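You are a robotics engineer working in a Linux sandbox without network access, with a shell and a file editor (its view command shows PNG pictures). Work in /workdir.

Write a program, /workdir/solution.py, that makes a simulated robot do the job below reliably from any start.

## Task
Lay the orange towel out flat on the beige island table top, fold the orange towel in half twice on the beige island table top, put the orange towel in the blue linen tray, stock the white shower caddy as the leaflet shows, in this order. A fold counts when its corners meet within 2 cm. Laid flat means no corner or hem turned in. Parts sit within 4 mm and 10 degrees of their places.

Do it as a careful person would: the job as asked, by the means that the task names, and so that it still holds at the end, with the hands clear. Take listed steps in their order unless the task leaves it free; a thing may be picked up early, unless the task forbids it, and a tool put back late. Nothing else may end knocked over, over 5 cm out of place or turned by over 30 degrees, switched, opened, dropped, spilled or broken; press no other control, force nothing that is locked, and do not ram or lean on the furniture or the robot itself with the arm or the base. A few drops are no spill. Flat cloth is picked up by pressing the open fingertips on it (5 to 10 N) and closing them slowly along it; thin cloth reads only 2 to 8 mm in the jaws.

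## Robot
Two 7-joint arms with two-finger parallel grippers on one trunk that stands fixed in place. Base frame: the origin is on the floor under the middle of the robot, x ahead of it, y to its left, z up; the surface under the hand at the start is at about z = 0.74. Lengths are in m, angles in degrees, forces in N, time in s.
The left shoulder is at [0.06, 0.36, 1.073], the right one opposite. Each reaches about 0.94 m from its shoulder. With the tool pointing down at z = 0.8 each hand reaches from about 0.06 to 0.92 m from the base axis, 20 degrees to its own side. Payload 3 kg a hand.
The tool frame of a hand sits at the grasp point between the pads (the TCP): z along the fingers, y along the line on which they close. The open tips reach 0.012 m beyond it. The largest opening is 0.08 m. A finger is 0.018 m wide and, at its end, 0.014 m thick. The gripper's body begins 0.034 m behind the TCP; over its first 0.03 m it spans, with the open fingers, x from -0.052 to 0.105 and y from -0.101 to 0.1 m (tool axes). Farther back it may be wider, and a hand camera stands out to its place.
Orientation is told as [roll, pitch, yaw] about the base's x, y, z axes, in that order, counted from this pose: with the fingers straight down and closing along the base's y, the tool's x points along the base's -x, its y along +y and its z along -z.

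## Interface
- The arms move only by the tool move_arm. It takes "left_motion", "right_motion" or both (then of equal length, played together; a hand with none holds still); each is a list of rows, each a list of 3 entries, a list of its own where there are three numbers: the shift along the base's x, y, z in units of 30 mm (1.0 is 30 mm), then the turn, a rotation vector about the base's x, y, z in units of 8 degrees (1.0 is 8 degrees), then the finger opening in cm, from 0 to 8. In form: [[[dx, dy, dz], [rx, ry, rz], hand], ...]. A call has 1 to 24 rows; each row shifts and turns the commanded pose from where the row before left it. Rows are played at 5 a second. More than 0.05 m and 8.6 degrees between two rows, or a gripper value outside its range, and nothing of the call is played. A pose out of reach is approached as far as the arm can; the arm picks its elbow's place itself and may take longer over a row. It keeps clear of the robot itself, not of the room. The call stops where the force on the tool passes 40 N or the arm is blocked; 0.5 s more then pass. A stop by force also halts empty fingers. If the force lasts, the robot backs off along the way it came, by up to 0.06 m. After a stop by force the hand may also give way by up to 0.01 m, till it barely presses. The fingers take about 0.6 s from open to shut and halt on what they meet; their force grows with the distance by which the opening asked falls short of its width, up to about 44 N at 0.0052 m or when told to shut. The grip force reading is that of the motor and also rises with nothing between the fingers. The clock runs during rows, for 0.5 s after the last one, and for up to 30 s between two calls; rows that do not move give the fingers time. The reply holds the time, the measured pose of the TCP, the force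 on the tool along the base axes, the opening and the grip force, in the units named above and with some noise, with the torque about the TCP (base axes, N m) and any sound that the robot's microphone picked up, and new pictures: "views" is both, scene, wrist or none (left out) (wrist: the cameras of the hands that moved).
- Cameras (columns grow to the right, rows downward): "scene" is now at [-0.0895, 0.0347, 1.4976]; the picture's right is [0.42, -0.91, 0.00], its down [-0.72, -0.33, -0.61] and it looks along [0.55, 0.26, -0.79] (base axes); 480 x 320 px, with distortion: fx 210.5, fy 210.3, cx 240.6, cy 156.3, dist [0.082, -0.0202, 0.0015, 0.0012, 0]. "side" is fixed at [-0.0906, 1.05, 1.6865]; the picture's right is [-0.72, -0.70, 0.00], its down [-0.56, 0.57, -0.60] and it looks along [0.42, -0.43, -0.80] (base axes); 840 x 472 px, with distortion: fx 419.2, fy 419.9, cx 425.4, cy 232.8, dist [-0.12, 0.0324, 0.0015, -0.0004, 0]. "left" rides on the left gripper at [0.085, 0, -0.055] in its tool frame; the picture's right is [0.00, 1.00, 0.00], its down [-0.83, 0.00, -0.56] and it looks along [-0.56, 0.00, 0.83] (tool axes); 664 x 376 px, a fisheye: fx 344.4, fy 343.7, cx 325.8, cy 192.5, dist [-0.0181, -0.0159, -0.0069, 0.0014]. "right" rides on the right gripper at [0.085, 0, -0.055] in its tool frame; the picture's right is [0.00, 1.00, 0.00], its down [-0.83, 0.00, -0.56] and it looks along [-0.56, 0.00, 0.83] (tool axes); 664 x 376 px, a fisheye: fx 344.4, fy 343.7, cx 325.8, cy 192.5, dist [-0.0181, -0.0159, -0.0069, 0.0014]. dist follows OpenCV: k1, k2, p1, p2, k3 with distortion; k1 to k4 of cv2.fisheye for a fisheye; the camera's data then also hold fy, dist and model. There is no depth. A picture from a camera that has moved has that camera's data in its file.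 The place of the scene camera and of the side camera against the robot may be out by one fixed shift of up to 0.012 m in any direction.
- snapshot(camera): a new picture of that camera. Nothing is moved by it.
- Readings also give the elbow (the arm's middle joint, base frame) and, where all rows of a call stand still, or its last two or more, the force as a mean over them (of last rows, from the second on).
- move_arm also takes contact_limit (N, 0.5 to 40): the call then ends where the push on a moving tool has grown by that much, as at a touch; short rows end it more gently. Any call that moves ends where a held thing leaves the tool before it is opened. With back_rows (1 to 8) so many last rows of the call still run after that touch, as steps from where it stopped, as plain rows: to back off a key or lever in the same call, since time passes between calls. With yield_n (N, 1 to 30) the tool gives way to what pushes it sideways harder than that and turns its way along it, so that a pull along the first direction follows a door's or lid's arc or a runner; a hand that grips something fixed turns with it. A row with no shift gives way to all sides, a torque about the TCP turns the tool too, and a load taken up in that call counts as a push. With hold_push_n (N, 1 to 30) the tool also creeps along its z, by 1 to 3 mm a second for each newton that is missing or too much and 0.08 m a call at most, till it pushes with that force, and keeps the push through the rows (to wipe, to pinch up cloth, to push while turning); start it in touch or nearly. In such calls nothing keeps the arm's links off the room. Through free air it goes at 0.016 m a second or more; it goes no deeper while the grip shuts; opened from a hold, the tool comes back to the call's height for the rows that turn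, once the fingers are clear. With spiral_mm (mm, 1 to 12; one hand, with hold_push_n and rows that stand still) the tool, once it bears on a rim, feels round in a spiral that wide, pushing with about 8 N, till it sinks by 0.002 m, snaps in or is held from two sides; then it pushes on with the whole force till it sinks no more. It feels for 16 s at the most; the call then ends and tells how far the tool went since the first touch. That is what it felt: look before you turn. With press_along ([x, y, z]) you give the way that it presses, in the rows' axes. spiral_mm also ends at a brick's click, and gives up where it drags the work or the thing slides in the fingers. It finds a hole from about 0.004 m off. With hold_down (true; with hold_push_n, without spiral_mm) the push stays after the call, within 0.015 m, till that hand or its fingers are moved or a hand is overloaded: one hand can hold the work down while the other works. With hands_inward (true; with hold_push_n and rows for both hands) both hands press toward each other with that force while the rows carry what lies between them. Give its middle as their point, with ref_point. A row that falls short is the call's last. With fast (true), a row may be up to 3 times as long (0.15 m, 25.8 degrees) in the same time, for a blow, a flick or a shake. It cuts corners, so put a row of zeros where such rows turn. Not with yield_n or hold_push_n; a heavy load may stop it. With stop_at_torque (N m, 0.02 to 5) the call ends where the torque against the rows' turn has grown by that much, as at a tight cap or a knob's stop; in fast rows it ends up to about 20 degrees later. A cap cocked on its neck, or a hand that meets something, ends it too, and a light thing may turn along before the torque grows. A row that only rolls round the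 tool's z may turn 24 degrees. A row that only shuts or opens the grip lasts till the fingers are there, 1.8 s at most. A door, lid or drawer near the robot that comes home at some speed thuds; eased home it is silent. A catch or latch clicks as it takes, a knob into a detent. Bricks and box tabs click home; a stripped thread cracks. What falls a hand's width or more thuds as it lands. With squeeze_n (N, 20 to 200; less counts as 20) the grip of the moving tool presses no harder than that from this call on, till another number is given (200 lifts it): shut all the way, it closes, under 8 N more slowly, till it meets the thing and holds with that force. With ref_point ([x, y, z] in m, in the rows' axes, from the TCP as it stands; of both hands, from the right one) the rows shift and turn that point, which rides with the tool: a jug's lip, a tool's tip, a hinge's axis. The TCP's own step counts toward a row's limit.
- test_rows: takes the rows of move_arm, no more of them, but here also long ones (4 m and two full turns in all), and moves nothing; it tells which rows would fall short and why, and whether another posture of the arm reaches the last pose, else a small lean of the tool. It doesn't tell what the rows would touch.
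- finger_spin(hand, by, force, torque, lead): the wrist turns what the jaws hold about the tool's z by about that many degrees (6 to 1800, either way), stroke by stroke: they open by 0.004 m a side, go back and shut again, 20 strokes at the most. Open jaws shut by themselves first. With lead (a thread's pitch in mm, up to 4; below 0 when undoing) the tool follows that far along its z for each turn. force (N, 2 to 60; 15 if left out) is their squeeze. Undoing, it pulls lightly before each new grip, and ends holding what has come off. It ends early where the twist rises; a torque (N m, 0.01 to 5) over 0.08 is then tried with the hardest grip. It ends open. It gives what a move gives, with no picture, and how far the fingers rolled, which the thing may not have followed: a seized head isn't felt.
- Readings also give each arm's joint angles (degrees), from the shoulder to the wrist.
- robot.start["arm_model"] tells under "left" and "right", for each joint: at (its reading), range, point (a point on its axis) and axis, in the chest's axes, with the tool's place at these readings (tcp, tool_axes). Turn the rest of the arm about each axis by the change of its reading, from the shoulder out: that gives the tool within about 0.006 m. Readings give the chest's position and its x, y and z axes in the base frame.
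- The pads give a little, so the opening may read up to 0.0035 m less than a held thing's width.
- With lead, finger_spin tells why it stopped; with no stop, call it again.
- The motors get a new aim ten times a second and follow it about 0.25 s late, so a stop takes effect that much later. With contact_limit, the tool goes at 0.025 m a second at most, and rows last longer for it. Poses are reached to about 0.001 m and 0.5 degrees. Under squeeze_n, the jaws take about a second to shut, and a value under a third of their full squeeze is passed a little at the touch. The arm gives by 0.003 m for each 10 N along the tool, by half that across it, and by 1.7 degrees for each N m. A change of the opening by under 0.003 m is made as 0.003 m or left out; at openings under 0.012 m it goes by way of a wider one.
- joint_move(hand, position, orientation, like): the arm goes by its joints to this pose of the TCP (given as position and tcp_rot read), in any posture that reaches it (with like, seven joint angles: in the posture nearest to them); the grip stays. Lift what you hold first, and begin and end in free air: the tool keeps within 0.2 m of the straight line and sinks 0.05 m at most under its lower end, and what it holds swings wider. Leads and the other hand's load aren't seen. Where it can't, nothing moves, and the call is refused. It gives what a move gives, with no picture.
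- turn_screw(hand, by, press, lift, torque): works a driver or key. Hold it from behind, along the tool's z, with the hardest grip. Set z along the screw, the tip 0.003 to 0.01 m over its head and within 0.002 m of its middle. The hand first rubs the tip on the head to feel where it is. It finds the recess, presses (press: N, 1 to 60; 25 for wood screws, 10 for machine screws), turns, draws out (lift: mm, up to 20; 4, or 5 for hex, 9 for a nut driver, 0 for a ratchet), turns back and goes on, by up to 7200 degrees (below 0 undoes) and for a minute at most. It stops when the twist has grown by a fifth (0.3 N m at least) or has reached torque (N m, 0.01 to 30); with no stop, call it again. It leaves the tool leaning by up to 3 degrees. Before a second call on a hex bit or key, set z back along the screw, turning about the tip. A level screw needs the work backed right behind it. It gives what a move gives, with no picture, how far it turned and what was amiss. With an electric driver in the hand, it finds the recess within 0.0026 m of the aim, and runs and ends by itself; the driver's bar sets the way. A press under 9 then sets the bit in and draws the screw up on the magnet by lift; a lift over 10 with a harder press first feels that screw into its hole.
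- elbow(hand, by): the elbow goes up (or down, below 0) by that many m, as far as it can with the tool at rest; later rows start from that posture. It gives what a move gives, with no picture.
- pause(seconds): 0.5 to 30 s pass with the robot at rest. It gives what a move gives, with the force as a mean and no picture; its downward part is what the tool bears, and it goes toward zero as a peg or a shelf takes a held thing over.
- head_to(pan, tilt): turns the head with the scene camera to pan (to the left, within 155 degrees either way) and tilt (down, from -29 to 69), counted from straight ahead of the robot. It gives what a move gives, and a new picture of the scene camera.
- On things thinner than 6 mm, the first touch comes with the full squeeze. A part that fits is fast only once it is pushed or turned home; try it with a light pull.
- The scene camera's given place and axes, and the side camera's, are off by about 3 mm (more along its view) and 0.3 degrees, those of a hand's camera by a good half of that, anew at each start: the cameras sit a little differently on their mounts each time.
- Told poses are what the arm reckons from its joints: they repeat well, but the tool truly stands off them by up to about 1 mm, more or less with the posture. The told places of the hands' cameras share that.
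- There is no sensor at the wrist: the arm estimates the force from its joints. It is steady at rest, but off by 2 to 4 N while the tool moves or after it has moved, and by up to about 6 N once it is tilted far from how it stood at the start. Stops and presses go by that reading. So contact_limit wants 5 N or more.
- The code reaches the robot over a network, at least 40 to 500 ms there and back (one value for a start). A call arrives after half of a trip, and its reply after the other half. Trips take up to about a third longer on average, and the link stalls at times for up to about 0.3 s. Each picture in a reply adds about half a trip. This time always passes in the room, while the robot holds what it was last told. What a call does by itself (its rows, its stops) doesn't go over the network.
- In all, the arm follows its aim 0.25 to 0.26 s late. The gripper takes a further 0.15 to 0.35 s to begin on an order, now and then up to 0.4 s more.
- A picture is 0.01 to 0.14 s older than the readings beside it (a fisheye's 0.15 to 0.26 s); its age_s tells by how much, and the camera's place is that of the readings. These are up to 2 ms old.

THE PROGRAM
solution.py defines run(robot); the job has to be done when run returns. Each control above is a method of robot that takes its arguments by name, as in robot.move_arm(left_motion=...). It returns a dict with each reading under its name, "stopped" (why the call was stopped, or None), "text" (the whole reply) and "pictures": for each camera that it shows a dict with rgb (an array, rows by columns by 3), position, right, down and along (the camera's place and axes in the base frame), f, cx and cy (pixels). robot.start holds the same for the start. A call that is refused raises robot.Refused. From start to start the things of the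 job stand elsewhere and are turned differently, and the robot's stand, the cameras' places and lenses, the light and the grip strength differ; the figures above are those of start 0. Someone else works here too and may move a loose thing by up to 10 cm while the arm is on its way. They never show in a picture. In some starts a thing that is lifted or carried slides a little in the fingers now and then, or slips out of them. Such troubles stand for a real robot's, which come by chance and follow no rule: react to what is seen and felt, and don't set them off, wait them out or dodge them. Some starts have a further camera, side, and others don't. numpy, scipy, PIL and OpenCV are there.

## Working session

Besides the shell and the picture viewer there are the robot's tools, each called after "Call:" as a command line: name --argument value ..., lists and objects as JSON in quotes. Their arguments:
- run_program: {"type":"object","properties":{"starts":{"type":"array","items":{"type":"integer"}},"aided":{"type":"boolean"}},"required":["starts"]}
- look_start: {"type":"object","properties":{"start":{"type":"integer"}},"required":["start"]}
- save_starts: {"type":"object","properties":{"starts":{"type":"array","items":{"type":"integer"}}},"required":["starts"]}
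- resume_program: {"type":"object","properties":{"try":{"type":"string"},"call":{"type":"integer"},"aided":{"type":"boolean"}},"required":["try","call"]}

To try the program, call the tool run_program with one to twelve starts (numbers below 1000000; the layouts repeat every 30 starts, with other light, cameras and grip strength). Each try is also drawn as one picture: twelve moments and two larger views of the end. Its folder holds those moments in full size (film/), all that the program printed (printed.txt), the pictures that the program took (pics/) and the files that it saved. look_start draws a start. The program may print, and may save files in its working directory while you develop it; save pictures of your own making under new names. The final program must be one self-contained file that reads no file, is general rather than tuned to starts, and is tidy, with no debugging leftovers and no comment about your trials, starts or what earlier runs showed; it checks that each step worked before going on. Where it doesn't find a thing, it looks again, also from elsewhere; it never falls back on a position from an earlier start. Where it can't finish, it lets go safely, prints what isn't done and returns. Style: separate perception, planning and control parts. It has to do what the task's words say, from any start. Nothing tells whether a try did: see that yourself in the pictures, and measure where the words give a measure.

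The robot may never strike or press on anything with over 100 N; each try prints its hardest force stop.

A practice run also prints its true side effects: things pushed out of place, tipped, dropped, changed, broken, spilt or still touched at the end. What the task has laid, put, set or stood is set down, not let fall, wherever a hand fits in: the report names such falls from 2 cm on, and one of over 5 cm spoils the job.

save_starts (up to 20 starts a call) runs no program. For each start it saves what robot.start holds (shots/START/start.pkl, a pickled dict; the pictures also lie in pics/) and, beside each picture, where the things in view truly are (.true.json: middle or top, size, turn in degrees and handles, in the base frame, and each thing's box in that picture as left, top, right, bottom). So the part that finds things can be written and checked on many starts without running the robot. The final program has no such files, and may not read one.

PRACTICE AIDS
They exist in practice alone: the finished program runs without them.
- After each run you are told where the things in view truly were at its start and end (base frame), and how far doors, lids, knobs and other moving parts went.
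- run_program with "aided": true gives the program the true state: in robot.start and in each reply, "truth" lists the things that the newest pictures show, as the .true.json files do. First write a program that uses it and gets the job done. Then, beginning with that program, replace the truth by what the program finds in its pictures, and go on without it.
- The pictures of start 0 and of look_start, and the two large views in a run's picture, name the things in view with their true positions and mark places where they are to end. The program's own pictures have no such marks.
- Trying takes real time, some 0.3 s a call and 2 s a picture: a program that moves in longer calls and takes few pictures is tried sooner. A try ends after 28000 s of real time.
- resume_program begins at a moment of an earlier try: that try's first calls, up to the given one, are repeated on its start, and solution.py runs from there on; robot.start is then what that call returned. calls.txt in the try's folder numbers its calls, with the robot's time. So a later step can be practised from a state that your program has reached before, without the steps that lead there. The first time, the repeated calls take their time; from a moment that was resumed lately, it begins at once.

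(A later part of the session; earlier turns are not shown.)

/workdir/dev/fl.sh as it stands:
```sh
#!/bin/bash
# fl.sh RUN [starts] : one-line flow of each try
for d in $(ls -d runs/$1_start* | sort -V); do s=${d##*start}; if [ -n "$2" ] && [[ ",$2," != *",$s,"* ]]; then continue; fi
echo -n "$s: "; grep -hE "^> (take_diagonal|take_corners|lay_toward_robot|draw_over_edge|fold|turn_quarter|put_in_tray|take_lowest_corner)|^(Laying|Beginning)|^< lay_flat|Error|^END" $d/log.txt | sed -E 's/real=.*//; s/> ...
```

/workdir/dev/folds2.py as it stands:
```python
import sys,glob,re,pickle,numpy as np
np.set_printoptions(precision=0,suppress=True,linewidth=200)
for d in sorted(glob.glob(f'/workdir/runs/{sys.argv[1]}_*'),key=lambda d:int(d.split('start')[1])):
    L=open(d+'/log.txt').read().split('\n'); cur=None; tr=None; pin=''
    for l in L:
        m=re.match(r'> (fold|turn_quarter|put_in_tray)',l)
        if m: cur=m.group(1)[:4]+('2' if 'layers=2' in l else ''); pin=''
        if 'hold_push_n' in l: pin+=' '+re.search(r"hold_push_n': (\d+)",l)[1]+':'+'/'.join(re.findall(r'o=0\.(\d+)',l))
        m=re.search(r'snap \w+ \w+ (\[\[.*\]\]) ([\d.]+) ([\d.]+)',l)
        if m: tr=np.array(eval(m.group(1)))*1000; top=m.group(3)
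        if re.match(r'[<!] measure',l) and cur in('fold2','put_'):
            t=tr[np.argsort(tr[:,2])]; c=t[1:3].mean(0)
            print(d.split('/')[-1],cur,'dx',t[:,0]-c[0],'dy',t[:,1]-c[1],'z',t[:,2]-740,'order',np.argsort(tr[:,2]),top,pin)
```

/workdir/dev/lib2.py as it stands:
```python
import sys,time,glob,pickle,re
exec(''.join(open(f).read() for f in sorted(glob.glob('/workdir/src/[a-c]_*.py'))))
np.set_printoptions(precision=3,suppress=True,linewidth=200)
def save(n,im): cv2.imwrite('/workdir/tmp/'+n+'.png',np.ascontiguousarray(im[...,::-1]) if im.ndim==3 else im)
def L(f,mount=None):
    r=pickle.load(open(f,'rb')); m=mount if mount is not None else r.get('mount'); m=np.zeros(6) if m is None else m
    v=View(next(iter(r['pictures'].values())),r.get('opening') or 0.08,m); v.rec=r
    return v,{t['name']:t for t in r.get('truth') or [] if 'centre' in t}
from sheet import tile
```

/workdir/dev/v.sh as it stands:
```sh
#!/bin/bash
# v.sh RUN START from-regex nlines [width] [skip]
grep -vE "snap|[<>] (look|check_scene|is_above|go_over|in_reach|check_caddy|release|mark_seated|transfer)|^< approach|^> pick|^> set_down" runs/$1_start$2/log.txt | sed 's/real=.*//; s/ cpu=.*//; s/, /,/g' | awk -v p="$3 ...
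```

Call:
run_program --starts '[210,214,216,219,220,222,225,226,228,231,232,239]' --aided true

```text
start 210: the program ran to its end; ended at 239 s after 115 calls; force stops 0; side effects: none; picture: runs/062_start210/film.png
truly, at the start (base frame, m): orange towel middle [0.525, 0.354, 0.763], its own corners [[0.516, 0.32, 0.742], [0.643, 0.255, 0.752], [0.636, 0.3, 0.773], [0.398, 0.368, 0.743]], 24% lying open; beige island table top top [0.674, 0.485, 0.74], turned -90.0 degrees; blue linen tray top [0.49, 0.015, 0.744], turned -90.0 degrees; green shampoo bottle middle [0.498, 0.566, 0.797], turned -45.0 degrees; blue shower gel bottle middle [0.416, 0.884, 0.757], turned -179.0 degrees; orange lotion bottle middle [0.384, 0.648, 0.797], turned -7.0 degrees; purple deodorant bottle middle [0.331, 0.735, 0.787], turned 111.0 degrees; pink soap bar middle [0.354, 0.837, 0.769], turned -70.0 degrees; yellow nail brush middle [0.326, 0.61, 0.773], turned -104.0 degrees; blue linen tray middle [0.49, 0.015, 0.757], turned -90.0 degrees; shower stock board middle [0.475, 0.685, 0.745], turned -90.0 degrees; white shower caddy middle [0.561, 0.7, 0.767], turned -90.0 degrees
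truly, at the end (base frame, m): orange towel middle [0.485, 0.017, 0.757], its own corners [[0.407, 0.093, 0.747], [0.388, 0.09, 0.759], [0.396, 0.106, 0.754], [0.384, 0.101, 0.747]], 26% lying open; beige island table top top [0.674, 0.485, 0.74], turned -90.0 degrees; blue linen tray top [0.49, 0.015, 0.744], turned -90.0 degrees; green shampoo bottle middle [0.498, 0.566, 0.797], turned -45.0 degrees; blue shower gel bottle middle [0.416, 0.884, 0.757], turned -179.0 degrees; orange lotion bottle middle [0.384, 0.648, 0.797], turned -7.0 degrees; purple deodorant bottle middle [0.331, 0.735, 0.787], turned 111.0 degrees; pink soap bar middle [0.354, 0.837, 0.769], turned -70.0 degrees; yellow nail brush middle [0.326, 0.61, 0.773], turned -104.0 degrees; shower stock board middle [0.475, 0.685, 0.745], turned -90.0 degrees; white shower caddy middle [0.561, 0.7, 0.767], turned -90.0 degrees; blue linen tray middle [0.49, 0.015, 0.757], turned -90.0 degrees

start 214: the program ran to its end; ended at 347 s after 174 calls; force stops 0; side effects: none; picture: runs/062_start214/film.png
truly, at the start (base frame, m): orange towel middle [0.525, 0.405, 0.763], its own corners [[0.516, 0.37, 0.742], [0.643, 0.306, 0.752], [0.635, 0.35, 0.773], [0.398, 0.418, 0.743]], 24% lying open; beige island table top top [0.674, 0.535, 0.74], turned -90.0 degrees; blue linen tray top [0.49, 0.065, 0.744], turned -90.0 degrees; green shampoo bottle middle [0.462, 0.766, 0.797], turned 119.0 degrees; blue shower gel bottle middle [0.435, 0.852, 0.797], turned -100.0 degrees; orange lotion bottle middle [0.336, 0.657, 0.797], turned -77.0 degrees; purple deodorant bottle middle [0.5, 0.616, 0.787], turned 29.0 degrees; pink soap bar middle [0.44, 0.675, 0.773], turned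 -173.0 degrees; yellow nail brush middle [0.35, 0.744, 0.773], turned -84.0 degrees; blue linen tray middle [0.49, 0.065, 0.757], turned -90.0 degrees; shower stock board middle [0.475, 0.735, 0.745], turned -90.0 degrees; white shower caddy middle [0.561, 0.75, 0.767], turned -90.0 degrees
truly, at the end (base frame, m): orange towel middle [0.558, 0.36, 0.746], its own corners [[0.295, 0.444, 0.743], [0.412, 0.476, 0.743], [0.784, 0.197, 0.746], [0.769, 0.488, 0.743]], 67% lying open; beige island table top top [0.674, 0.535, 0.74], turned -90.0 degrees; blue linen tray top [0.49, 0.065, 0.744], turned -90.0 degrees; green shampoo bottle middle [0.462, 0.766, 0.797], turned 119.0 degrees; blue shower gel bottle middle [0.435, 0.852, 0.797], turned -100.0 degrees; orange lotion bottle middle [0.336, 0.657, 0.797], turned -77.0 degrees; purple deodorant bottle middle [0.5, 0.616, 0.787], turned 29.0 degrees; pink soap bar middle [0.44, 0.675, 0.773], turned -173.0 degrees; yellow nail brush middle [0.35, 0.744, 0.773], turned -84.0 degrees; blue linen tray middle [0.49, 0.065, 0.757], turned -90.0 degrees

start 216: the program ran to its end; ended at 438 s after 215 calls; force stops 2, the hardest at 40 N; side effects: none; picture: runs/062_start216/film.png
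truly, at the start (base frame, m): orange towel middle [0.525, 0.355, 0.763], its own corners [[0.516, 0.32, 0.742], [0.643, 0.256, 0.752], [0.635, 0.3, 0.773], [0.398, 0.368, 0.743]], 24% lying open; beige island table top top [0.674, 0.485, 0.74], turned -90.0 degrees; blue linen tray top [0.49, 0.015, 0.744], turned -90.0 degrees; green shampoo bottle middle [0.443, 0.562, 0.797], turned -111.0 degrees; blue shower gel bottle middle [0.462, 0.744, 0.797], turned 25.0 degrees; orange lotion bottle middle [0.477, 0.682, 0.797], turned -159.0 degrees; purple deodorant bottle middle [0.385, 0.606, 0.787], turned 9.0 degrees; pink soap bar middle [0.336, 0.734, 0.773], turned 150.0 degrees; yellow nail brush middle [0.449, 0.622, 0.773], turned 12.0 degrees; shower stock board middle [0.475, 0.685, 0.745], turned -90.0 degrees; white shower caddy middle [0.561, 0.7, 0.767], turned -90.0 degrees; blue linen tray middle [0.49, 0.015, 0.757], turned -90.0 degrees
truly, at the end (base frame, m): orange towel middle [0.567, 0.306, 0.749], its own corners [[0.308, 0.394, 0.743], [0.391, 0.221, 0.745], [0.756, 0.149, 0.743], [0.719, 0.416, 0.746]], 60% lying open; beige island table top top [0.674, 0.485, 0.74], turned -90.0 degrees; blue linen tray top [0.49, 0.015, 0.744], turned -90.0 degrees; green shampoo bottle middle [0.443, 0.562, 0.797], turned -111.0 degrees; blue shower gel bottle middle [0.462, 0.744, 0.797], turned 25.0 degrees; orange lotion bottle middle [0.477, 0.682, 0.797], turned -159.0 degrees; purple deodorant bottle middle [0.385, 0.606, 0.787], turned 9.0 degrees; pink soap bar middle [0.336, 0.734, 0.773], turned 150.0 degrees; yellow nail brush middle [0.449, 0.622, 0.773], turned 12.0 degrees; blue linen tray middle [0.49, 0.015, 0.757], turned -90.0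 degrees

start 219: the program ran to its end; ended at 268 s after 122 calls; force stops 0; side effects: none; picture: runs/062_start219/film.png
truly, at the start (base frame, m): orange towel middle [0.525, 0.355, 0.763], its own corners [[0.516, 0.32, 0.742], [0.643, 0.256, 0.752], [0.635, 0.3, 0.773], [0.398, 0.368, 0.743]], 24% lying open; beige island table top top [0.674, 0.485, 0.74], turned -90.0 degrees; blue linen tray top [0.49, 0.015, 0.744], turned -90.0 degrees; green shampoo bottle middle [0.402, 0.56, 0.797], turned -126.0 degrees; blue shower gel bottle middle [0.458, 0.748, 0.797], turned -146.0 degrees; orange lotion bottle middle [0.524, 0.557, 0.797], turned 98.0 degrees; purple deodorant bottle middle [0.43, 0.685, 0.787], turned 18.0 degrees; pink soap bar middle [0.367, 0.8, 0.773], turned -93.0 degrees; yellow nail brush middle [0.379, 0.633, 0.773], turned -162.0 degrees; blue linen tray middle [0.49, 0.015, 0.757], turned -90.0 degrees; shower stock board middle [0.475, 0.685, 0.745], turned -90.0 degrees
truly, at the end (base frame, m): orange towel middle [0.491, 0.027, 0.758], its own corners [[0.421, 0.119, 0.757], [0.389, 0.097, 0.76], [0.406, 0.112, 0.763], [0.401, 0.11, 0.757]], 25% lying open; beige island table top top [0.674, 0.485, 0.74], turned -90.0 degrees; blue linen tray top [0.49, 0.015, 0.744], turned -90.0 degrees; green shampoo bottle middle [0.402, 0.56, 0.797], turned -126.0 degrees; blue shower gel bottle middle [0.458, 0.748, 0.797], turned -146.0 degrees; orange lotion bottle middle [0.524, 0.557, 0.797], turned 98.0 degrees; purple deodorant bottle middle [0.43, 0.685, 0.787], turned 18.0 degrees; pink soap bar middle [0.367, 0.8, 0.773], turned -93.0 degrees; yellow nail brush middle [0.379, 0.633, 0.773],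 turned -162.0 degrees; shower stock board middle [0.475, 0.685, 0.745], turned -90.0 degrees; white shower caddy middle [0.561, 0.7, 0.767], turned -90.0 degrees; blue linen tray middle [0.49, 0.015, 0.757], turned -90.0 degrees

start 220: the program ran to its end; ended at 269 s after 122 calls; force stops 0; side effects: none; picture: runs/062_start220/film.png
truly, at the start (base frame, m): orange towel middle [0.625, 0.304, 0.763], its own corners [[0.616, 0.27, 0.742], [0.743, 0.205, 0.752], [0.736, 0.25, 0.773], [0.498, 0.318, 0.743]], 24% lying open; beige island table top top [0.774, 0.435, 0.74], turned -90.0 degrees; blue linen tray top [0.59, -0.035, 0.744], turned -90.0 degrees; green shampoo bottle middle [0.628, 0.509, 0.797], turned 13.0 degrees; blue shower gel bottle middle [0.527, 0.764, 0.797], turned 76.0 degrees; orange lotion bottle middle [0.475, 0.615, 0.797], turned 151.0 degrees; purple deodorant bottle middle [0.535, 0.553, 0.787], turned 34.0 degrees; pink soap bar middle [0.451, 0.717, 0.773], turned -15.0 degrees; yellow nail brush middle [0.427, 0.548, 0.773], turned -139.0 degrees; shower stock board middle [0.575, 0.635, 0.745], turned -90.0 degrees; blue linen tray middle [0.59, -0.035, 0.757], turned -90.0 degrees; white shower caddy middle [0.661, 0.65, 0.767], turned -90.0 degrees
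truly, at the end (base frame, m): orange towel middle [0.588, -0.023, 0.76], its own corners [[0.509, 0.054, 0.747], [0.485, 0.042, 0.761], [0.493, 0.061, 0.757], [0.493, 0.063, 0.751]], 25% lying open; beige island table top top [0.774, 0.435, 0.74], turned -90.0 degrees; blue linen tray top [0.59, -0.035, 0.744], turned -90.0 degrees; green shampoo bottle middle [0.628, 0.509, 0.797], turned 13.0 degrees; blue shower gel bottle middle [0.527, 0.764, 0.797], turned 76.0 degrees; orange lotion bottle middle [0.475, 0.615, 0.797], turned 151.0 degrees; purple deodorant bottle middle [0.535, 0.553, 0.787], turned 34.0 degrees; pink soap bar middle [0.451, 0.717, 0.773], turned -15.0 degrees; yellow nail brush middle [0.427, 0.548, 0.773], turned -139.0 degrees; shower stock board middle [0.575, 0.635, 0.745], turned -90.0 degrees; white shower caddy middle [0.661, 0.65, 0.767], turned -90.0 degrees; blue linen tray middle [0.59, -0.035, 0.757], turned -90.0 degrees

start 222: the program ran to its end; ended at 263 s after 115 calls; force stops 0; side effects: none; picture: runs/062_start222/film.png
truly, at the start (base frame, m): orange towel middle [0.525, 0.354, 0.763], its own corners [[0.516, 0.32, 0.742], [0.643, 0.255, 0.752], [0.636, 0.3, 0.773], [0.398, 0.368, 0.743]], 24% lying open; beige island table top top [0.674, 0.485, 0.74], turned -90.0 degrees; blue linen tray top [0.49, 0.015, 0.744], turned -90.0 degrees; green shampoo bottle middle [0.463, 0.575, 0.797], turned 26.0 degrees; blue shower gel bottle middle [0.407, 0.805, 0.797], turned 135.0 degrees; orange lotion bottle middle [0.409, 0.719, 0.797], turned 89.0 degrees; purple deodorant bottle middle [0.47, 0.665, 0.787], turned -30.0 degrees; pink soap bar middle [0.288, 0.803, 0.751], turned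 86.0 degrees; yellow nail brush middle [0.352, 0.594, 0.773], turned -143.0 degrees; shower stock board middle [0.475, 0.685, 0.745], turned -90.0 degrees; white shower caddy middle [0.561, 0.7, 0.767], turned -90.0 degrees; blue linen tray middle [0.49, 0.015, 0.757], turned -90.0 degrees
truly, at the end (base frame, m): orange towel middle [0.488, 0.02, 0.757], its own corners [[0.388, 0.085, 0.748], [0.391, 0.083, 0.765], [0.399, 0.101, 0.755], [0.378, 0.09, 0.757]], 26% lying open; beige island table top top [0.674, 0.485, 0.74], turned -90.0 degrees; blue linen tray top [0.49, 0.015, 0.744], turned -90.0 degrees; green shampoo bottle middle [0.463, 0.575, 0.797], turned 26.0 degrees; blue shower gel bottle middle [0.407, 0.805, 0.797], turned 135.0 degrees; orange lotion bottle middle [0.409, 0.719, 0.797], turned 89.0 degrees; purple deodorant bottle middle [0.47, 0.665, 0.787], turned -30.0 degrees; pink soap bar middle [0.288, 0.803, 0.751], turned 86.0 degrees; yellow nail brush middle [0.352, 0.594, 0.773], turned -143.0 degrees; shower stock board middle [0.475, 0.685, 0.745], turned -90.0 degrees; white shower caddy middle [0.561, 0.7, 0.767], turned -90.0 degrees; blue linen tray middle [0.49, 0.015, 0.757], turned -90.0 degrees

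start 225: the program ran to its end; ended at 703 s after 348 calls; force stops 0; side effects: none; picture: runs/062_start225/film.png
truly, at the start (base frame, m): orange towel middle [0.525, 0.354, 0.763], its own corners [[0.516, 0.32, 0.742], [0.643, 0.255, 0.752], [0.636, 0.3, 0.773], [0.398, 0.368, 0.743]], 24% lying open; beige island table top top [0.674, 0.485, 0.74], turned -90.0 degrees; blue linen tray top [0.49, 0.015, 0.744], turned -90.0 degrees; green shampoo bottle middle [0.431, 0.609, 0.797], turned -112.0 degrees; blue shower gel bottle middle [0.441, 0.811, 0.797], turned 52.0 degrees; orange lotion bottle middle [0.445, 0.72, 0.797], turned -118.0 degrees; purple deodorant bottle middle [0.537, 0.564, 0.787], turned 123.0 degrees; pink soap bar middle [0.334, 0.787, 0.773], turned 175.0 degrees; yellow nail brush middle [0.365, 0.673, 0.773], turned -90.0 degrees; blue linen tray middle [0.49, 0.015, 0.757], turned -90.0 degrees; shower stock board middle [0.475, 0.685, 0.745], turned -90.0 degrees; white shower caddy middle [0.561, 0.7, 0.767], turned -90.0 degrees
truly, at the end (base frame, m): orange towel middle [0.414, 0.259, 0.766], its own corners [[0.462, 0.276, 0.747], [0.474, 0.278, 0.743], [0.465, 0.247, 0.743], [0.5, 0.312, 0.743]], 20% lying open; beige island table top top [0.674, 0.485, 0.74], turned -90.0 degrees; blue linen tray top [0.49, 0.015, 0.744], turned -90.0 degrees; green shampoo bottle middle [0.431, 0.609, 0.797], turned -112.0 degrees; blue shower gel bottle middle [0.441, 0.811, 0.797], turned 52.0 degrees; orange lotion bottle middle [0.445, 0.72, 0.797], turned -118.0 degrees; purple deodorant bottle middle [0.537, 0.564, 0.787], turned 123.0 degrees; pink soap bar middle [0.334, 0.787, 0.773], turned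 175.0 degrees; yellow nail brush middle [0.365, 0.673, 0.773], turned -90.0 degrees; blue linen tray middle [0.49, 0.015, 0.757], turned -90.0 degrees

start 226: the program ran to its end; ended at 542 s after 233 calls; force stops 0; side effects: none; picture: runs/062_start226/film.png
truly, at the start (base frame, m): orange towel middle [0.525, 0.354, 0.763], its own corners [[0.516, 0.32, 0.742], [0.643, 0.255, 0.752], [0.636, 0.3, 0.773], [0.398, 0.368, 0.743]], 24% lying open; beige island table top top [0.674, 0.485, 0.74], turned -90.0 degrees; blue linen tray top [0.49, 0.015, 0.744], turned -90.0 degrees; green shampoo bottle middle [0.432, 0.558, 0.797], turned 152.0 degrees; blue shower gel bottle middle [0.465, 0.805, 0.797], turned -69.0 degrees; orange lotion bottle middle [0.46, 0.71, 0.797], turned -121.0 degrees; purple deodorant bottle middle [0.507, 0.565, 0.787], turned -83.0 degrees; pink soap bar middle [0.346, 0.766, 0.773], turned 95.0 degrees; yellow nail brush middle [0.381, 0.655, 0.773], turned 15.0 degrees; blue linen tray middle [0.49, 0.015, 0.757], turned -90.0 degrees; shower stock board middle [0.475, 0.685, 0.745], turned -90.0 degrees; white shower caddy middle [0.561, 0.7, 0.767], turned -90.0 degrees
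truly, at the end (base frame, m): orange towel middle [0.526, 0.327, 0.75], its own corners [[0.312, 0.311, 0.743], [0.561, 0.394, 0.743], [0.583, 0.217, 0.743], [0.503, 0.208, 0.743]], 51% lying open; beige island table top top [0.674, 0.485, 0.74], turned -90.0 degrees; blue linen tray top [0.49, 0.015, 0.744], turned -90.0 degrees; green shampoo bottle middle [0.432, 0.558, 0.797], turned 152.0 degrees; blue shower gel bottle middle [0.465, 0.805, 0.797], turned -69.0 degrees; orange lotion bottle middle [0.46, 0.71, 0.797], turned -121.0 degrees; purple deodorant bottle middle [0.507, 0.565, 0.787], turned -83.0 degrees; pink soap bar middle [0.346, 0.766, 0.773], turned 95.0 degrees; yellow nail brush middle [0.381, 0.655, 0.773], turned 15.0 degrees; blue linen tray middle [0.49, 0.015, 0.757], turned -90.0 degrees

start 228: the program ran to its end; ended at 412 s after 206 calls; force stops 0; side effects: none; picture: runs/062_start228/film.png
truly, at the start (base frame, m): orange towel middle [0.575, 0.304, 0.763], its own corners [[0.566, 0.27, 0.742], [0.693, 0.205, 0.752], [0.686, 0.25, 0.773], [0.448, 0.318, 0.743]], 24% lying open; beige island table top top [0.724, 0.435, 0.74], turned -90.0 degrees; blue linen tray top [0.54, -0.035, 0.744], turned -90.0 degrees; green shampoo bottle middle [0.493, 0.507, 0.797], turned -105.0 degrees; blue shower gel bottle middle [0.421, 0.631, 0.797], turned -79.0 degrees; orange lotion bottle middle [0.484, 0.601, 0.797], turned 26.0 degrees; purple deodorant bottle middle [0.38, 0.556, 0.787], turned 13.0 degrees; pink soap bar middle [0.377, 0.696, 0.773], turned -47.0 degrees; yellow nail brush middle [0.398, 0.805, 0.75], turned 46.0 degrees; blue linen tray middle [0.54, -0.035, 0.757], turned -90.0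 degrees; shower stock board middle [0.525, 0.635, 0.745], turned -90.0 degrees; white shower caddy middle [0.611, 0.65, 0.767], turned -90.0 degrees
truly, at the end (base frame, m): orange towel middle [0.57, 0.302, 0.76], its own corners [[0.491, 0.351, 0.748], [0.688, 0.266, 0.743], [0.418, 0.22, 0.743], [0.545, 0.23, 0.743]], 28% lying open; beige island table top top [0.724, 0.435, 0.74], turned -90.0 degrees; blue linen tray top [0.54, -0.035, 0.744], turned -90.0 degrees; green shampoo bottle middle [0.493, 0.507, 0.797], turned -105.0 degrees; blue shower gel bottle middle [0.421, 0.631, 0.797], turned -79.0 degrees; orange lotion bottle middle [0.484, 0.601, 0.797], turned 26.0 degrees; purple deodorant bottle middle [0.38, 0.556, 0.787], turned 13.0 degrees; pink soap bar middle [0.377, 0.696, 0.773], turned -47.0 degrees; yellow nail brush middle [0.398, 0.805, 0.75], turned 46.0 degrees; blue linen tray middle [0.54, -0.035, 0.757], turned -90.0 degrees

start 231: the program ran to its end; ended at 289 s after 158 calls; force stops 1, the hardest at 40 N; side effects: none; picture: runs/062_start231/film.png
truly, at the start (base frame, m): orange towel middle [0.575, 0.254, 0.763], its own corners [[0.566, 0.22, 0.742], [0.693, 0.155, 0.752], [0.686, 0.2, 0.773], [0.448, 0.268, 0.743]], 24% lying open; beige island table top top [0.724, 0.385, 0.74], turned -90.0 degrees; blue linen tray top [0.54, -0.085, 0.744], turned -90.0 degrees; green shampoo bottle middle [0.503, 0.531, 0.797], turned -172.0 degrees; blue shower gel bottle middle [0.477, 0.648, 0.797], turned 158.0 degrees; orange lotion bottle middle [0.495, 0.588, 0.797], turned -90.0 degrees; purple deodorant bottle middle [0.431, 0.592, 0.787], turned -25.0 degrees; pink soap bar middle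 [0.425, 0.511, 0.773], turned 10.0 degrees; yellow nail brush middle [0.485, 0.734, 0.769], turned 55.0 degrees; shower stock board middle [0.525, 0.585, 0.745], turned -90.0 degrees; white shower caddy middle [0.611, 0.6, 0.767], turned -90.0 degrees; blue linen tray middle [0.54, -0.085, 0.757], turned -90.0 degrees
truly, at the end (base frame, m): orange towel middle [0.526, 0.195, 0.754], its own corners [[0.4, 0.11, 0.753], [0.587, 0.072, 0.747], [0.446, 0.33, 0.756], [0.56, 0.352, 0.743]], 34% lying open; beige island table top top [0.724, 0.385, 0.74], turned -90.0 degrees; blue linen tray top [0.54, -0.085, 0.744], turned -90.0 degrees; green shampoo bottle middle [0.503, 0.531, 0.797], turned -172.0 degrees; blue shower gel bottle middle [0.477, 0.648, 0.797], turned 158.0 degrees; orange lotion bottle middle [0.495, 0.588, 0.797], turned -90.0 degrees; purple deodorant bottle middle [0.431, 0.592, 0.787], turned -25.0 degrees; pink soap bar middle [0.425, 0.511, 0.773], turned 10.0 degrees; yellow nail brush middle [0.485, 0.734, 0.769], turned 55.0 degrees; blue linen tray middle [0.54, -0.085, 0.757], turned -90.0 degrees

start 232: the program ran to its end; ended at 309 s after 142 calls; force stops 1, the hardest at 40 N; side effects: none; picture: runs/062_start232/film.png
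truly, at the start (base frame, m): orange towel middle [0.675, 0.004, 0.763], its own corners [[0.666, -0.03, 0.742], [0.793, -0.095, 0.752], [0.786, -0.05, 0.773], [0.548, 0.018, 0.743]], 24% lying open; beige island table top top [0.824, 0.135, 0.74], turned -90.0 degrees; blue linen tray top [0.64, -0.335, 0.744], turned -90.0 degrees; green shampoo bottle middle [0.639, 0.207, 0.797], turned -10.0 degrees; blue shower gel bottle middle [0.543, 0.457, 0.797], turned -114.0 degrees; orange lotion bottle middle [0.568, 0.338, 0.797], turned -61.0 degrees; purple deodorant bottle middle [0.621, 0.361, 0.787], turned 174.0 degrees; pink soap bar middle [0.463, 0.47, 0.77], turned 148.0 degrees; yellow nail brush middle [0.504, 0.281, 0.773], turned -173.0 degrees; shower stock board middle [0.625, 0.335, 0.745], turned -90.0 degrees; blue linen tray middle [0.64, -0.335, 0.757], turned -90.0 degrees; white shower caddy middle [0.711, 0.35, 0.767], turned -90.0 degrees
truly, at the end (base frame, m): orange towel middle [0.684, -0.04, 0.745], its own corners [[0.897, -0.216, 0.744], [0.913, 0.071, 0.757], [0.443, 0.089, 0.743], [0.521, 0.055, 0.753]], 73% lying open; beige island table top top [0.824, 0.135, 0.74], turned -90.0 degrees; blue linen tray top [0.64, -0.335, 0.744], turned -90.0 degrees; green shampoo bottle middle [0.639, 0.207, 0.797], turned -10.0 degrees; blue shower gel bottle middle [0.543, 0.457, 0.797], turned -114.0 degrees; orange lotion bottle middle [0.568, 0.338, 0.797], turned -61.0 degrees; purple deodorant bottle middle [0.621, 0.361, 0.787], turned 174.0 degrees; pink soap bar middle [0.463, 0.47, 0.77], turned 148.0 degrees; yellow nail brush middle [0.504, 0.281, 0.773], turned -173.0 degrees; shower stock board middle [0.625, 0.335, 0.745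], turned -90.0 degrees; white shower caddy middle [0.711, 0.35, 0.767], turned -90.0 degrees

start 239: the program ran to its end; ended at 459 s after 222 calls; force stops 0; side effects: none; picture: runs/062_start239/film.png
truly, at the start (base frame, m): orange towel middle [0.675, 0.004, 0.763], its own corners [[0.666, -0.03, 0.742], [0.793, -0.095, 0.752], [0.786, -0.05, 0.773], [0.548, 0.018, 0.743]], 24% lying open; beige island table top top [0.824, 0.135, 0.74], turned -90.0 degrees; blue linen tray top [0.64, -0.335, 0.744], turned -90.0 degrees; green shampoo bottle middle [0.571, 0.209, 0.797], turned 139.0 degrees; blue shower gel bottle middle [0.632, 0.22, 0.797], turned 169.0 degrees; orange lotion bottle middle [0.566, 0.339, 0.797], turned 54.0 degrees; purple deodorant bottle middle [0.62, 0.298, 0.787], turned 8.0 degrees; pink soap bar middle [0.548, 0.451, 0.773], turned -99.0 degrees; yellow nail brush middle [0.439, 0.277, 0.75], turned -87.0 degrees; shower stock board middle [0.625, 0.335, 0.745], turned -90.0 degrees; white shower caddy middle [0.711, 0.35, 0.767], turned -90.0 degrees
truly, at the end (base frame, m): orange towel middle [0.641, -0.308, 0.767], its own corners [[0.56, -0.231, 0.753], [0.554, -0.267, 0.755], [0.577, -0.25, 0.759], [0.568, -0.244, 0.755]], 21% lying open; beige island table top top [0.824, 0.135, 0.74], turned -90.0 degrees; blue linen tray top [0.64, -0.335, 0.744], turned -90.0 degrees; green shampoo bottle middle [0.571, 0.209, 0.797], turned 139.0 degrees; blue shower gel bottle middle [0.632, 0.22, 0.797], turned 169.0 degrees; orange lotion bottle middle [0.566, 0.339, 0.797], turned 54.0 degrees; purple deodorant bottle middle [0.62, 0.298, 0.787], turned 8.0 degrees; pink soap bar middle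 [0.548, 0.451, 0.773], turned -99.0 degrees; yellow nail brush middle [0.439, 0.277, 0.75], turned -87.0 degrees; shower stock board middle [0.625, 0.335, 0.745], turned -90.0 degrees; blue linen tray middle [0.64, -0.335, 0.757], turned -90.0 degrees; white shower caddy middle [0.711, 0.35, 0.767], turned -90.0 degrees
```

```bash
cd /workdir; dev/fl.sh 062; python dev/folds2.py 062
```

```text
210: DIAG low draw FLAT FOLD turn FOLD TRAY END 238.4  
214: DIAG low [the right hand lost what it held] DIAG low low [the left hand lost what it held] DIAG low draw     if SPY[0].last['time'] > 260: raise RuntimeError('enough') RuntimeError: enough END 346.2  
216: DIAG low draw FLAT FOLD turn FOLD TRAY [the layers do not meet: the towel measures [0.225 0.147] m] DIAG low low low draw     if SPY[0].last['time'] > 260: raise RuntimeError('enough') RuntimeError: enough END 438.0  
219: DIAG low draw FLAT FOLD turn FOLD TRAY END 267.2  
220: DIAG low draw FLAT FOLD turn FOLD TRAY END 268.5  
222: DIAG low draw FLAT FOLD turn FOLD TRAY END 262.2  
225: DIAG low draw FLAT FOLD turn FOLD TRAY [the layers do not meet: the towel measures [0.221 0.149] m] DIAG low low low low draw corners trail corners draw FLAT FOLD turn FOLD [a layer of the towel slipped out of the fingers] corners draw [the right hand lost what it held]     if SPY[0].last['time'] > 260: raise RuntimeError('enough') RuntimeError: enough END 703.2  
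226: DIAG low draw FLAT FOLD turn FOLD [a layer of the towel slipped out of the fingers] DIAG low low draw FLAT FOLD turn FOLD [a layer of the towel slipped out of the fingers] corners draw     if SPY[0].last['time'] > 260: raise RuntimeError('enough') RuntimeError: enough END 541.6  
228: DIAG low draw FLAT FOLD turn FOLD TRAY [the layers do not meet: the towel measures [0.21 0.15] m] DIAG low low low [the left hand lost what it held]     if SPY[0].last['time'] > 260: raise RuntimeError('enough') RuntimeError: enough END 411.5  
231: DIAG low draw FLAT FOLD turn FOLD [the fingers did not get hold of the cloth] DIAG low low [the hands do not hold the two ends of a diagonal]     if SPY[0].last['time'] > 260: raise RuntimeError('enough') RuntimeError: enough END 289.3  
232: DIAG low [the left hand lost what it held] DIAG low [the right hand lost what it held] DIAG low [the right hand lost what it held] DIAG low draw     if SPY[0].last['time'] > 260: raise RuntimeError('enough') RuntimeError: enough END 308.4  
239: DIAG low draw FLAT FOLD turn FOLD TRAY [the layers do not meet: the towel measures [0.232 0.148] m] [no large orange thing is in view] [no large orange thing is in view] [no large orange thing is in view] [no large orange thing is in view] [no large orange thing is in view] [no large orange thing is in view] [no large orange thing is in view] [no large orange thing is in view] [no large orange thing is in view] [no large orange thing is in view] END 458.4  
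062_start210 fold2 dx [12.  2. -2.  9.] dy [ 2. -2.  2. -6.] z [ 3.  9. 14. 17.] order [0 3 2 1] 0.766  18:0088/011
062_start210 put_ dx [17. -6.  6. -2.] dy [-10.  -2.   2. -14.] z [ 7.  7. 14. 19.] order [0 3 2 1] 0.785  20:0205 8:0159 8:0682
062_start216 fold2 dx [12.  2. -2. 12.] dy [-0. -2.  2. -8.] z [ 4. 12. 14. 18.] order [0 3 2 1] 0.77  18:0099/0102
062_start216 put_ dx [78. -8.  8. 20.] dy [ 24. -11.  11.  13.] z [ 7.  7. 10. 10.] order [0 1 2 3] 0.797  20:0166 8:0147 8:0694
062_start219 fold2 dx [12.  2. -2. 12.] dy [ 4. -0.  0. -6.] z [ 3.  9. 14. 19.] order [0 3 2 1] 0.768  18:0097/0109
062_start219 put_ dx [26.  6. -6. 11.] dy [16.  6. -6.  8.] z [17. 17. 20. 23.] order [0 3 1 2] 0.784  20:0173 14:0149 14:0694
062_start220 fold2 dx [13.  3. -3. 11.] dy [ 2. -2.  2. -6.] z [ 3.  9. 12. 19.] order [0 3 2 1] 0.769  18:009/0097
062_start220 put_ dx [16.  0.  0. -8.] dy [ -8.   1.  -1. -20.] z [ 7. 11. 17. 21.] order [0 3 2 1] 0.784  20:0167 8:0147 8:0701
062_start222 fold2 dx [13.  3. -3.  5.] dy [ 4. -2.  2. -2.] z [ 3. 10. 12. 18.] order [0 3 2 1] 0.775  18:0107/0078
062_start222 put_ dx [ -0.  10. -10.   2.] dy [-10.   6.  -6. -12.] z [ 8. 15. 17. 25.] order [0 2 3 1] 0.791  20:0187 14:0156 14:0685
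062_start225 fold2 dx [12.  2. -2. 16.] dy [-2. -2.  2. -6.] z [ 4. 10. 13. 20.] order [0 3 2 1] 0.769  18:01/0105
062_start225 put_ dx [100. -10.  10.  -4.] dy [ 30. -16.  16.  10.] z [ 7.  8.  8. 11.] order [0 1 3 2] 0.807  20:0162 8:0146 8:0694
062_start228 fold2 dx [13.  1. -1. 23.] dy [ -2.   2.  -2. -10.] z [ 3.  9. 14. 16.] order [0 3 2 1] 0.777  18:0084/0092
062_start228 put_ dx [132.  -6.   6.  -3.] dy [ 38. -18.  18.  12.] z [ 7.  8. 10. 12.] order [0 1 3 2] 0.807  20:016 8:014 8:07
062_start239 fold2 dx [12.  2. -2. 12.] dy [-1. -2.  2. -2.] z [ 4. 11. 15. 19.] order [0 3 2 1] 0.769  18:0084/0095
062_start239 put_ dx [-1. -7.  7. 16.] dy [ 24. -12.  12.   6.] z [13. 15. 15. 19.] order [0 1 3 2] 0.8  20:0148 20:068 23:016 14:0141 14:0699
```

```bash
cd /workdir; python dev/zm.py 062 210,216,219,220,222,225,228,239 2:4 4; for s in 216 228 210; do dev/v.sh 062 $s '^> put_in_tray' 22 260 | sed -E 's/ j=\[[^]]*\]//g'; done
```

```text
> put_in_tray Rect(mid=[0.459 0.285] yaw=0.7 size=[159.927 246.17 ] ext=[161.672 248.734] gaps=[10.648  5.623 12.221  5.112] bulge=8.5 whole=True) 
  99 t=209 m  l: [0.4225,0.6321,1.0202] [-0.2,-0.1,-45.4] F[-0.2,0.7,-1.3] o=0.0797 
  100 t=211 m  r: [0.4896,0.0729,1.1118] [0.1,22.8,89.9] F[0.1,0.2,-1.4] o=0.08 
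  101 t=212 m  r: [0.4898,0.0728,1.1114] [0.0,22.8,89.7] F[1.2,0.4,-0.4] o=0.08 
> pinch {right: P([0.4786,0.2854,0.75] z=[0.0,0.0,-1.0] x=-89.3)} layers=4 
> pressing_height 4 
< pressing_height 0.7719
  103 t=215 m  r: [0.4786,0.2858,0.8321] [0.1,0.1,90.8] F[1.8,0.6,1.4] o=0.0701 
  104 t=216 m  r: [0.4786,0.2849,0.7964] [0.1,0.2,90.9] F[1.6,0.0,-0.2] o=0.0701 
  105 t=218 m {'contact_limit': 12} r: [0.4783,0.2858,0.7723] [-0.4,-0.2,90.9] F[2.2,0.4,0.7] o=0.0701 
  106 t=222 m {'hold_push_n': 20} r: [0.479,0.2895,0.764] [-0.8,-1.0,90.9] F[-2.0,1.4,20.2] o=0.0166 
  107 t=224 m  r: [0.4577,0.2812,0.8765] [0.5,0.9,90.5] F[0.9,2.4,-0.4] o=0.0154 
  108 t=228 m  r: [0.4893,0.0563,0.889] [-0.2,-0.1,0.3] F[0.2,0.5,-0.3] o=0.015 
  109 t=231 m  r: [0.4894,-0.0022,0.7791] [0.3,0.0,-0.4] F[-1.5,-0.2,3.4] o=0.0147 
  110 t=232 m {'hold_push_n': 8} r: [0.4894,-0.0024,0.7777] [0.3,-0.1,-0.4] F[-0.4,-0.4,6.2] o=0.0147 
  111 t=236 m {'hold_push_n': 8} r: [0.4901,-0.0029,0.7722] [0.7,0.0,-0.3] F[-0.6,-0.1,7.0] o=0.0694 
  112 t=237 m  r: [0.4901,-0.0028,0.7722] [0.8,0.0,-0.3] F[-0.7,0.1,6.9] o=0.0694 
  113 t=238 m  r: [0.4891,-0.0029,0.8484] [0.1,0.0,-0.3] F[2.9,0.8,-0.3] o=0.0698 
> measure [0.489 0.016 0.775] [0.246 0.16 ] layers=6 slack=0.0120 
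  114 t=241 m  l: [0.4212,0.6337,1.0204] [-0.2,-0.1,-44.9] F[0.3,-1.0,-0.9] o=0.0797 r: [0.4887,0.0726,1.0498] [0.5,23.0,90.2] F[1.7,1.6,-2.5] o=0.0797 
RECT Rect(mid=[0.489 0.046] yaw=-2.9 size=[212.145 139.972] ext=[224.86  147.439] gaps=[13.518  5.717 12.502 21.927] bulge=15.7 whole=True)
CORNERS [([0.581,0.111],-126,7),([0.376,0.003],25,38),([0.55,-0.029],48,68),([0.4,0.103],-48,102),([0.434,-0.026],88,107),([0.521,-0.027],104,112),([0.441,0.119],-75,126)]
> put_in_tray Rect(mid=[0.511 0.231] yaw=2.2 size=[158.076 240.066] ext=[162.721 247.135] gaps=[ 8.301  4.367 17.198  5.348] bulge=12.1 whole=True) 
  99 t=204 m  l: [0.4746,0.5794,1.0206] [0.2,-0.1,-45.1] F[2.1,-0.2,1.4] o=0.08 
  100 t=207 m  r: [0.5396,0.0201,1.1099] [0.3,22.8,89.9] F[1.0,1.9,-0.8] o=0.08 
  101 t=207 m  r: [0.5396,0.0201,1.11] [0.3,22.8,89.9] F[0.8,1.9,-0.6] o=0.08 
> pinch {right: P([0.5298,0.2319,0.75] z=[0.0,0.0,-1.0] x=-87.8)} layers=4 
> pressing_height 4 
< pressing_height 0.7719
  103 t=210 m  r: [0.5299,0.2325,0.8322] [-0.3,0.1,92.4] F[1.4,0.8,-0.6] o=0.07 
  104 t=211 m  r: [0.5298,0.2317,0.7982] [0.0,-0.2,92.0] F[0.6,-0.7,-0.5] o=0.07 
  105 t=214 m {'contact_limit': 12} r: [0.53,0.2323,0.7707] [0.0,-0.2,92.0] F[1.6,-0.4,3.2] o=0.07 
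  106 t=218 m {'hold_push_n': 20} r: [0.5314,0.2363,0.7643] [-0.4,-0.5,92.5] F[-1.7,-1.3,21.4] o=0.016 
  107 t=220 m  r: [0.5085,0.2269,0.8777] [0.5,0.5,92.1] F[0.9,0.0,-1.0] o=0.0146 
  108 t=223 m  r: [0.54,0.0059,0.89] [-0.1,0.3,-0.2] F[1.1,0.6,-0.8] o=0.0142 
  109 t=226 m  r: [0.5419,-0.0541,0.7812] [0.4,-0.1,0.0] F[-0.7,1.8,10.6] o=0.014 
  110 t=228 m {'hold_push_n': 8} r: [0.5414,-0.0546,0.7822] [0.3,-0.1,0.0] F[0.8,1.9,7.8] o=0.014 
  111 t=231 m {'hold_push_n': 8} r: [0.542,-0.0565,0.7747] [0.6,0.0,0.2] F[2.1,-2.1,6.7] o=0.07 
  112 t=232 m  r: [0.542,-0.0564,0.7747] [0.7,0.0,0.2] F[1.9,-1.6,6.5] o=0.07 
  113 t=233 m  r: [0.5403,-0.0558,0.8511] [0.2,-0.2,0.2] F[0.7,0.1,-0.5] o=0.0702 
> measure [ 0.54  -0.035  0.775] [0.24  0.158] layers=6 slack=0.0120 
  114 t=238 m  l: [0.474,0.5819,1.0192] [0.1,-0.1,-45.0] F[0.4,-1.2,1.6] o=0.08 r: [0.541,0.0209,1.0499] [-0.3,23.1,89.7] F[0.0,-0.3,-0.2] o=0.08 
RECT Rect(mid=[ 0.54  -0.018] yaw=-3.0 size=[194.242 134.256] ext=[209.699 149.988] gaps=[26.177  5.283  6.253 17.725] bulge=18.5 whole=True)
CORNERS [([0.633,0.045],-133,7),([0.51,-0.092],105,16),([0.434,0.03],-41,32),([0.621,-0.095],119,35),([0.506,0.057],-72,84),([0.556,-0.087],65,99)]
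> put_in_tray Rect(mid=[0.454 0.286] yaw=-0.8 size=[156.936 241.655] ext=[162.271 247.042] gaps=[ 7.806  3.943 14.518  3.312] bulge=10.8 whole=True) 
  99 t=206 m  l: [0.417,0.6319,1.0199] [-0.5,-0.4,-45.0] F[-0.1,-1.6,-0.3] o=0.0798 
  100 t=209 m  r: [0.4866,0.0696,1.1109] [0.0,23.0,90.3] F[-0.4,-1.7,0.7] o=0.0798 
  101 t=210 m  r: [0.4865,0.0695,1.1108] [0.1,23.0,90.3] F[-0.5,-1.9,0.8] o=0.0798 
> pinch {right: P([0.4723,0.2859,0.75] z=[0.0,0.0,-1.0] x=-90.8)} layers=4 
> pressing_height 4 
< pressing_height 0.7719
  103 t=213 m  r: [0.4713,0.2853,0.8327] [0.0,0.2,89.0] F[-0.8,-0.6,0.5] o=0.0698 
  104 t=214 m  r: [0.4725,0.2866,0.797] [0.2,-0.2,89.1] F[-1.2,-1.2,0.7] o=0.0698 
  105 t=216 m {'contact_limit': 12} r: [0.4719,0.2862,0.7714] [0.0,0.3,89.6] F[-0.9,-1.7,2.6] o=0.0698 
  106 t=220 m {'hold_push_n': 20} r: [0.4729,0.2892,0.7652] [-0.5,-0.7,89.6] F[-2.0,-0.8,19.2] o=0.0205 
  107 t=222 m  r: [0.4514,0.2827,0.8769] [0.5,0.9,88.8] F[0.2,-0.3,0.9] o=0.0177 
  108 t=225 m  r: [0.4868,0.0539,0.8906] [0.0,-0.2,0.3] F[0.7,-1.3,-1.1] o=0.0162 
  109 t=228 m  r: [0.4868,-0.0055,0.778] [-0.1,-0.1,-0.5] F[-0.5,-1.0,2.2] o=0.016 
  110 t=229 m {'hold_push_n': 8} r: [0.4868,-0.0055,0.7765] [0.0,-0.2,-0.6] F[-1.1,-0.2,4.7] o=0.0159 
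  111 t=232 m {'hold_push_n': 8} r: [0.4873,-0.0062,0.7702] [0.2,0.1,-0.6] F[-2.2,-2.6,7.7] o=0.0682 
  112 t=233 m  r: [0.4874,-0.0061,0.7702] [0.2,0.1,-0.6] F[-1.7,-2.4,7.7] o=0.0682 
  113 t=235 m  r: [0.4875,-0.0056,0.8473] [0.1,0.2,-0.6] F[-0.4,-1.2,0.8] o=0.0695 
> measure [0.487 0.014 0.775] [0.242 0.157] layers=6 slack=0.0120 
  114 t=238 m  l: [0.4174,0.63,1.0191] [-0.2,0.0,-45.1] F[0.4,-0.6,0.3] o=0.0798 r: [0.4864,0.0706,1.0501] [-0.1,23.0,90.3] F[-1.5,-1.7,-0.6] o=0.0795 
RECT Rect(mid=[0.485 0.013] yaw=-5.4 size=[227.05  158.957] ext=[233.238 167.428] gaps=[ 7.279 16.534  3.541  7.485] bulge=12.4 whole=True)
CORNERS [([0.602,0.08],-141,5),([0.369,-0.05],41,17),([0.393,0.103],-60,41),([0.586,-0.06],129,55)]
```

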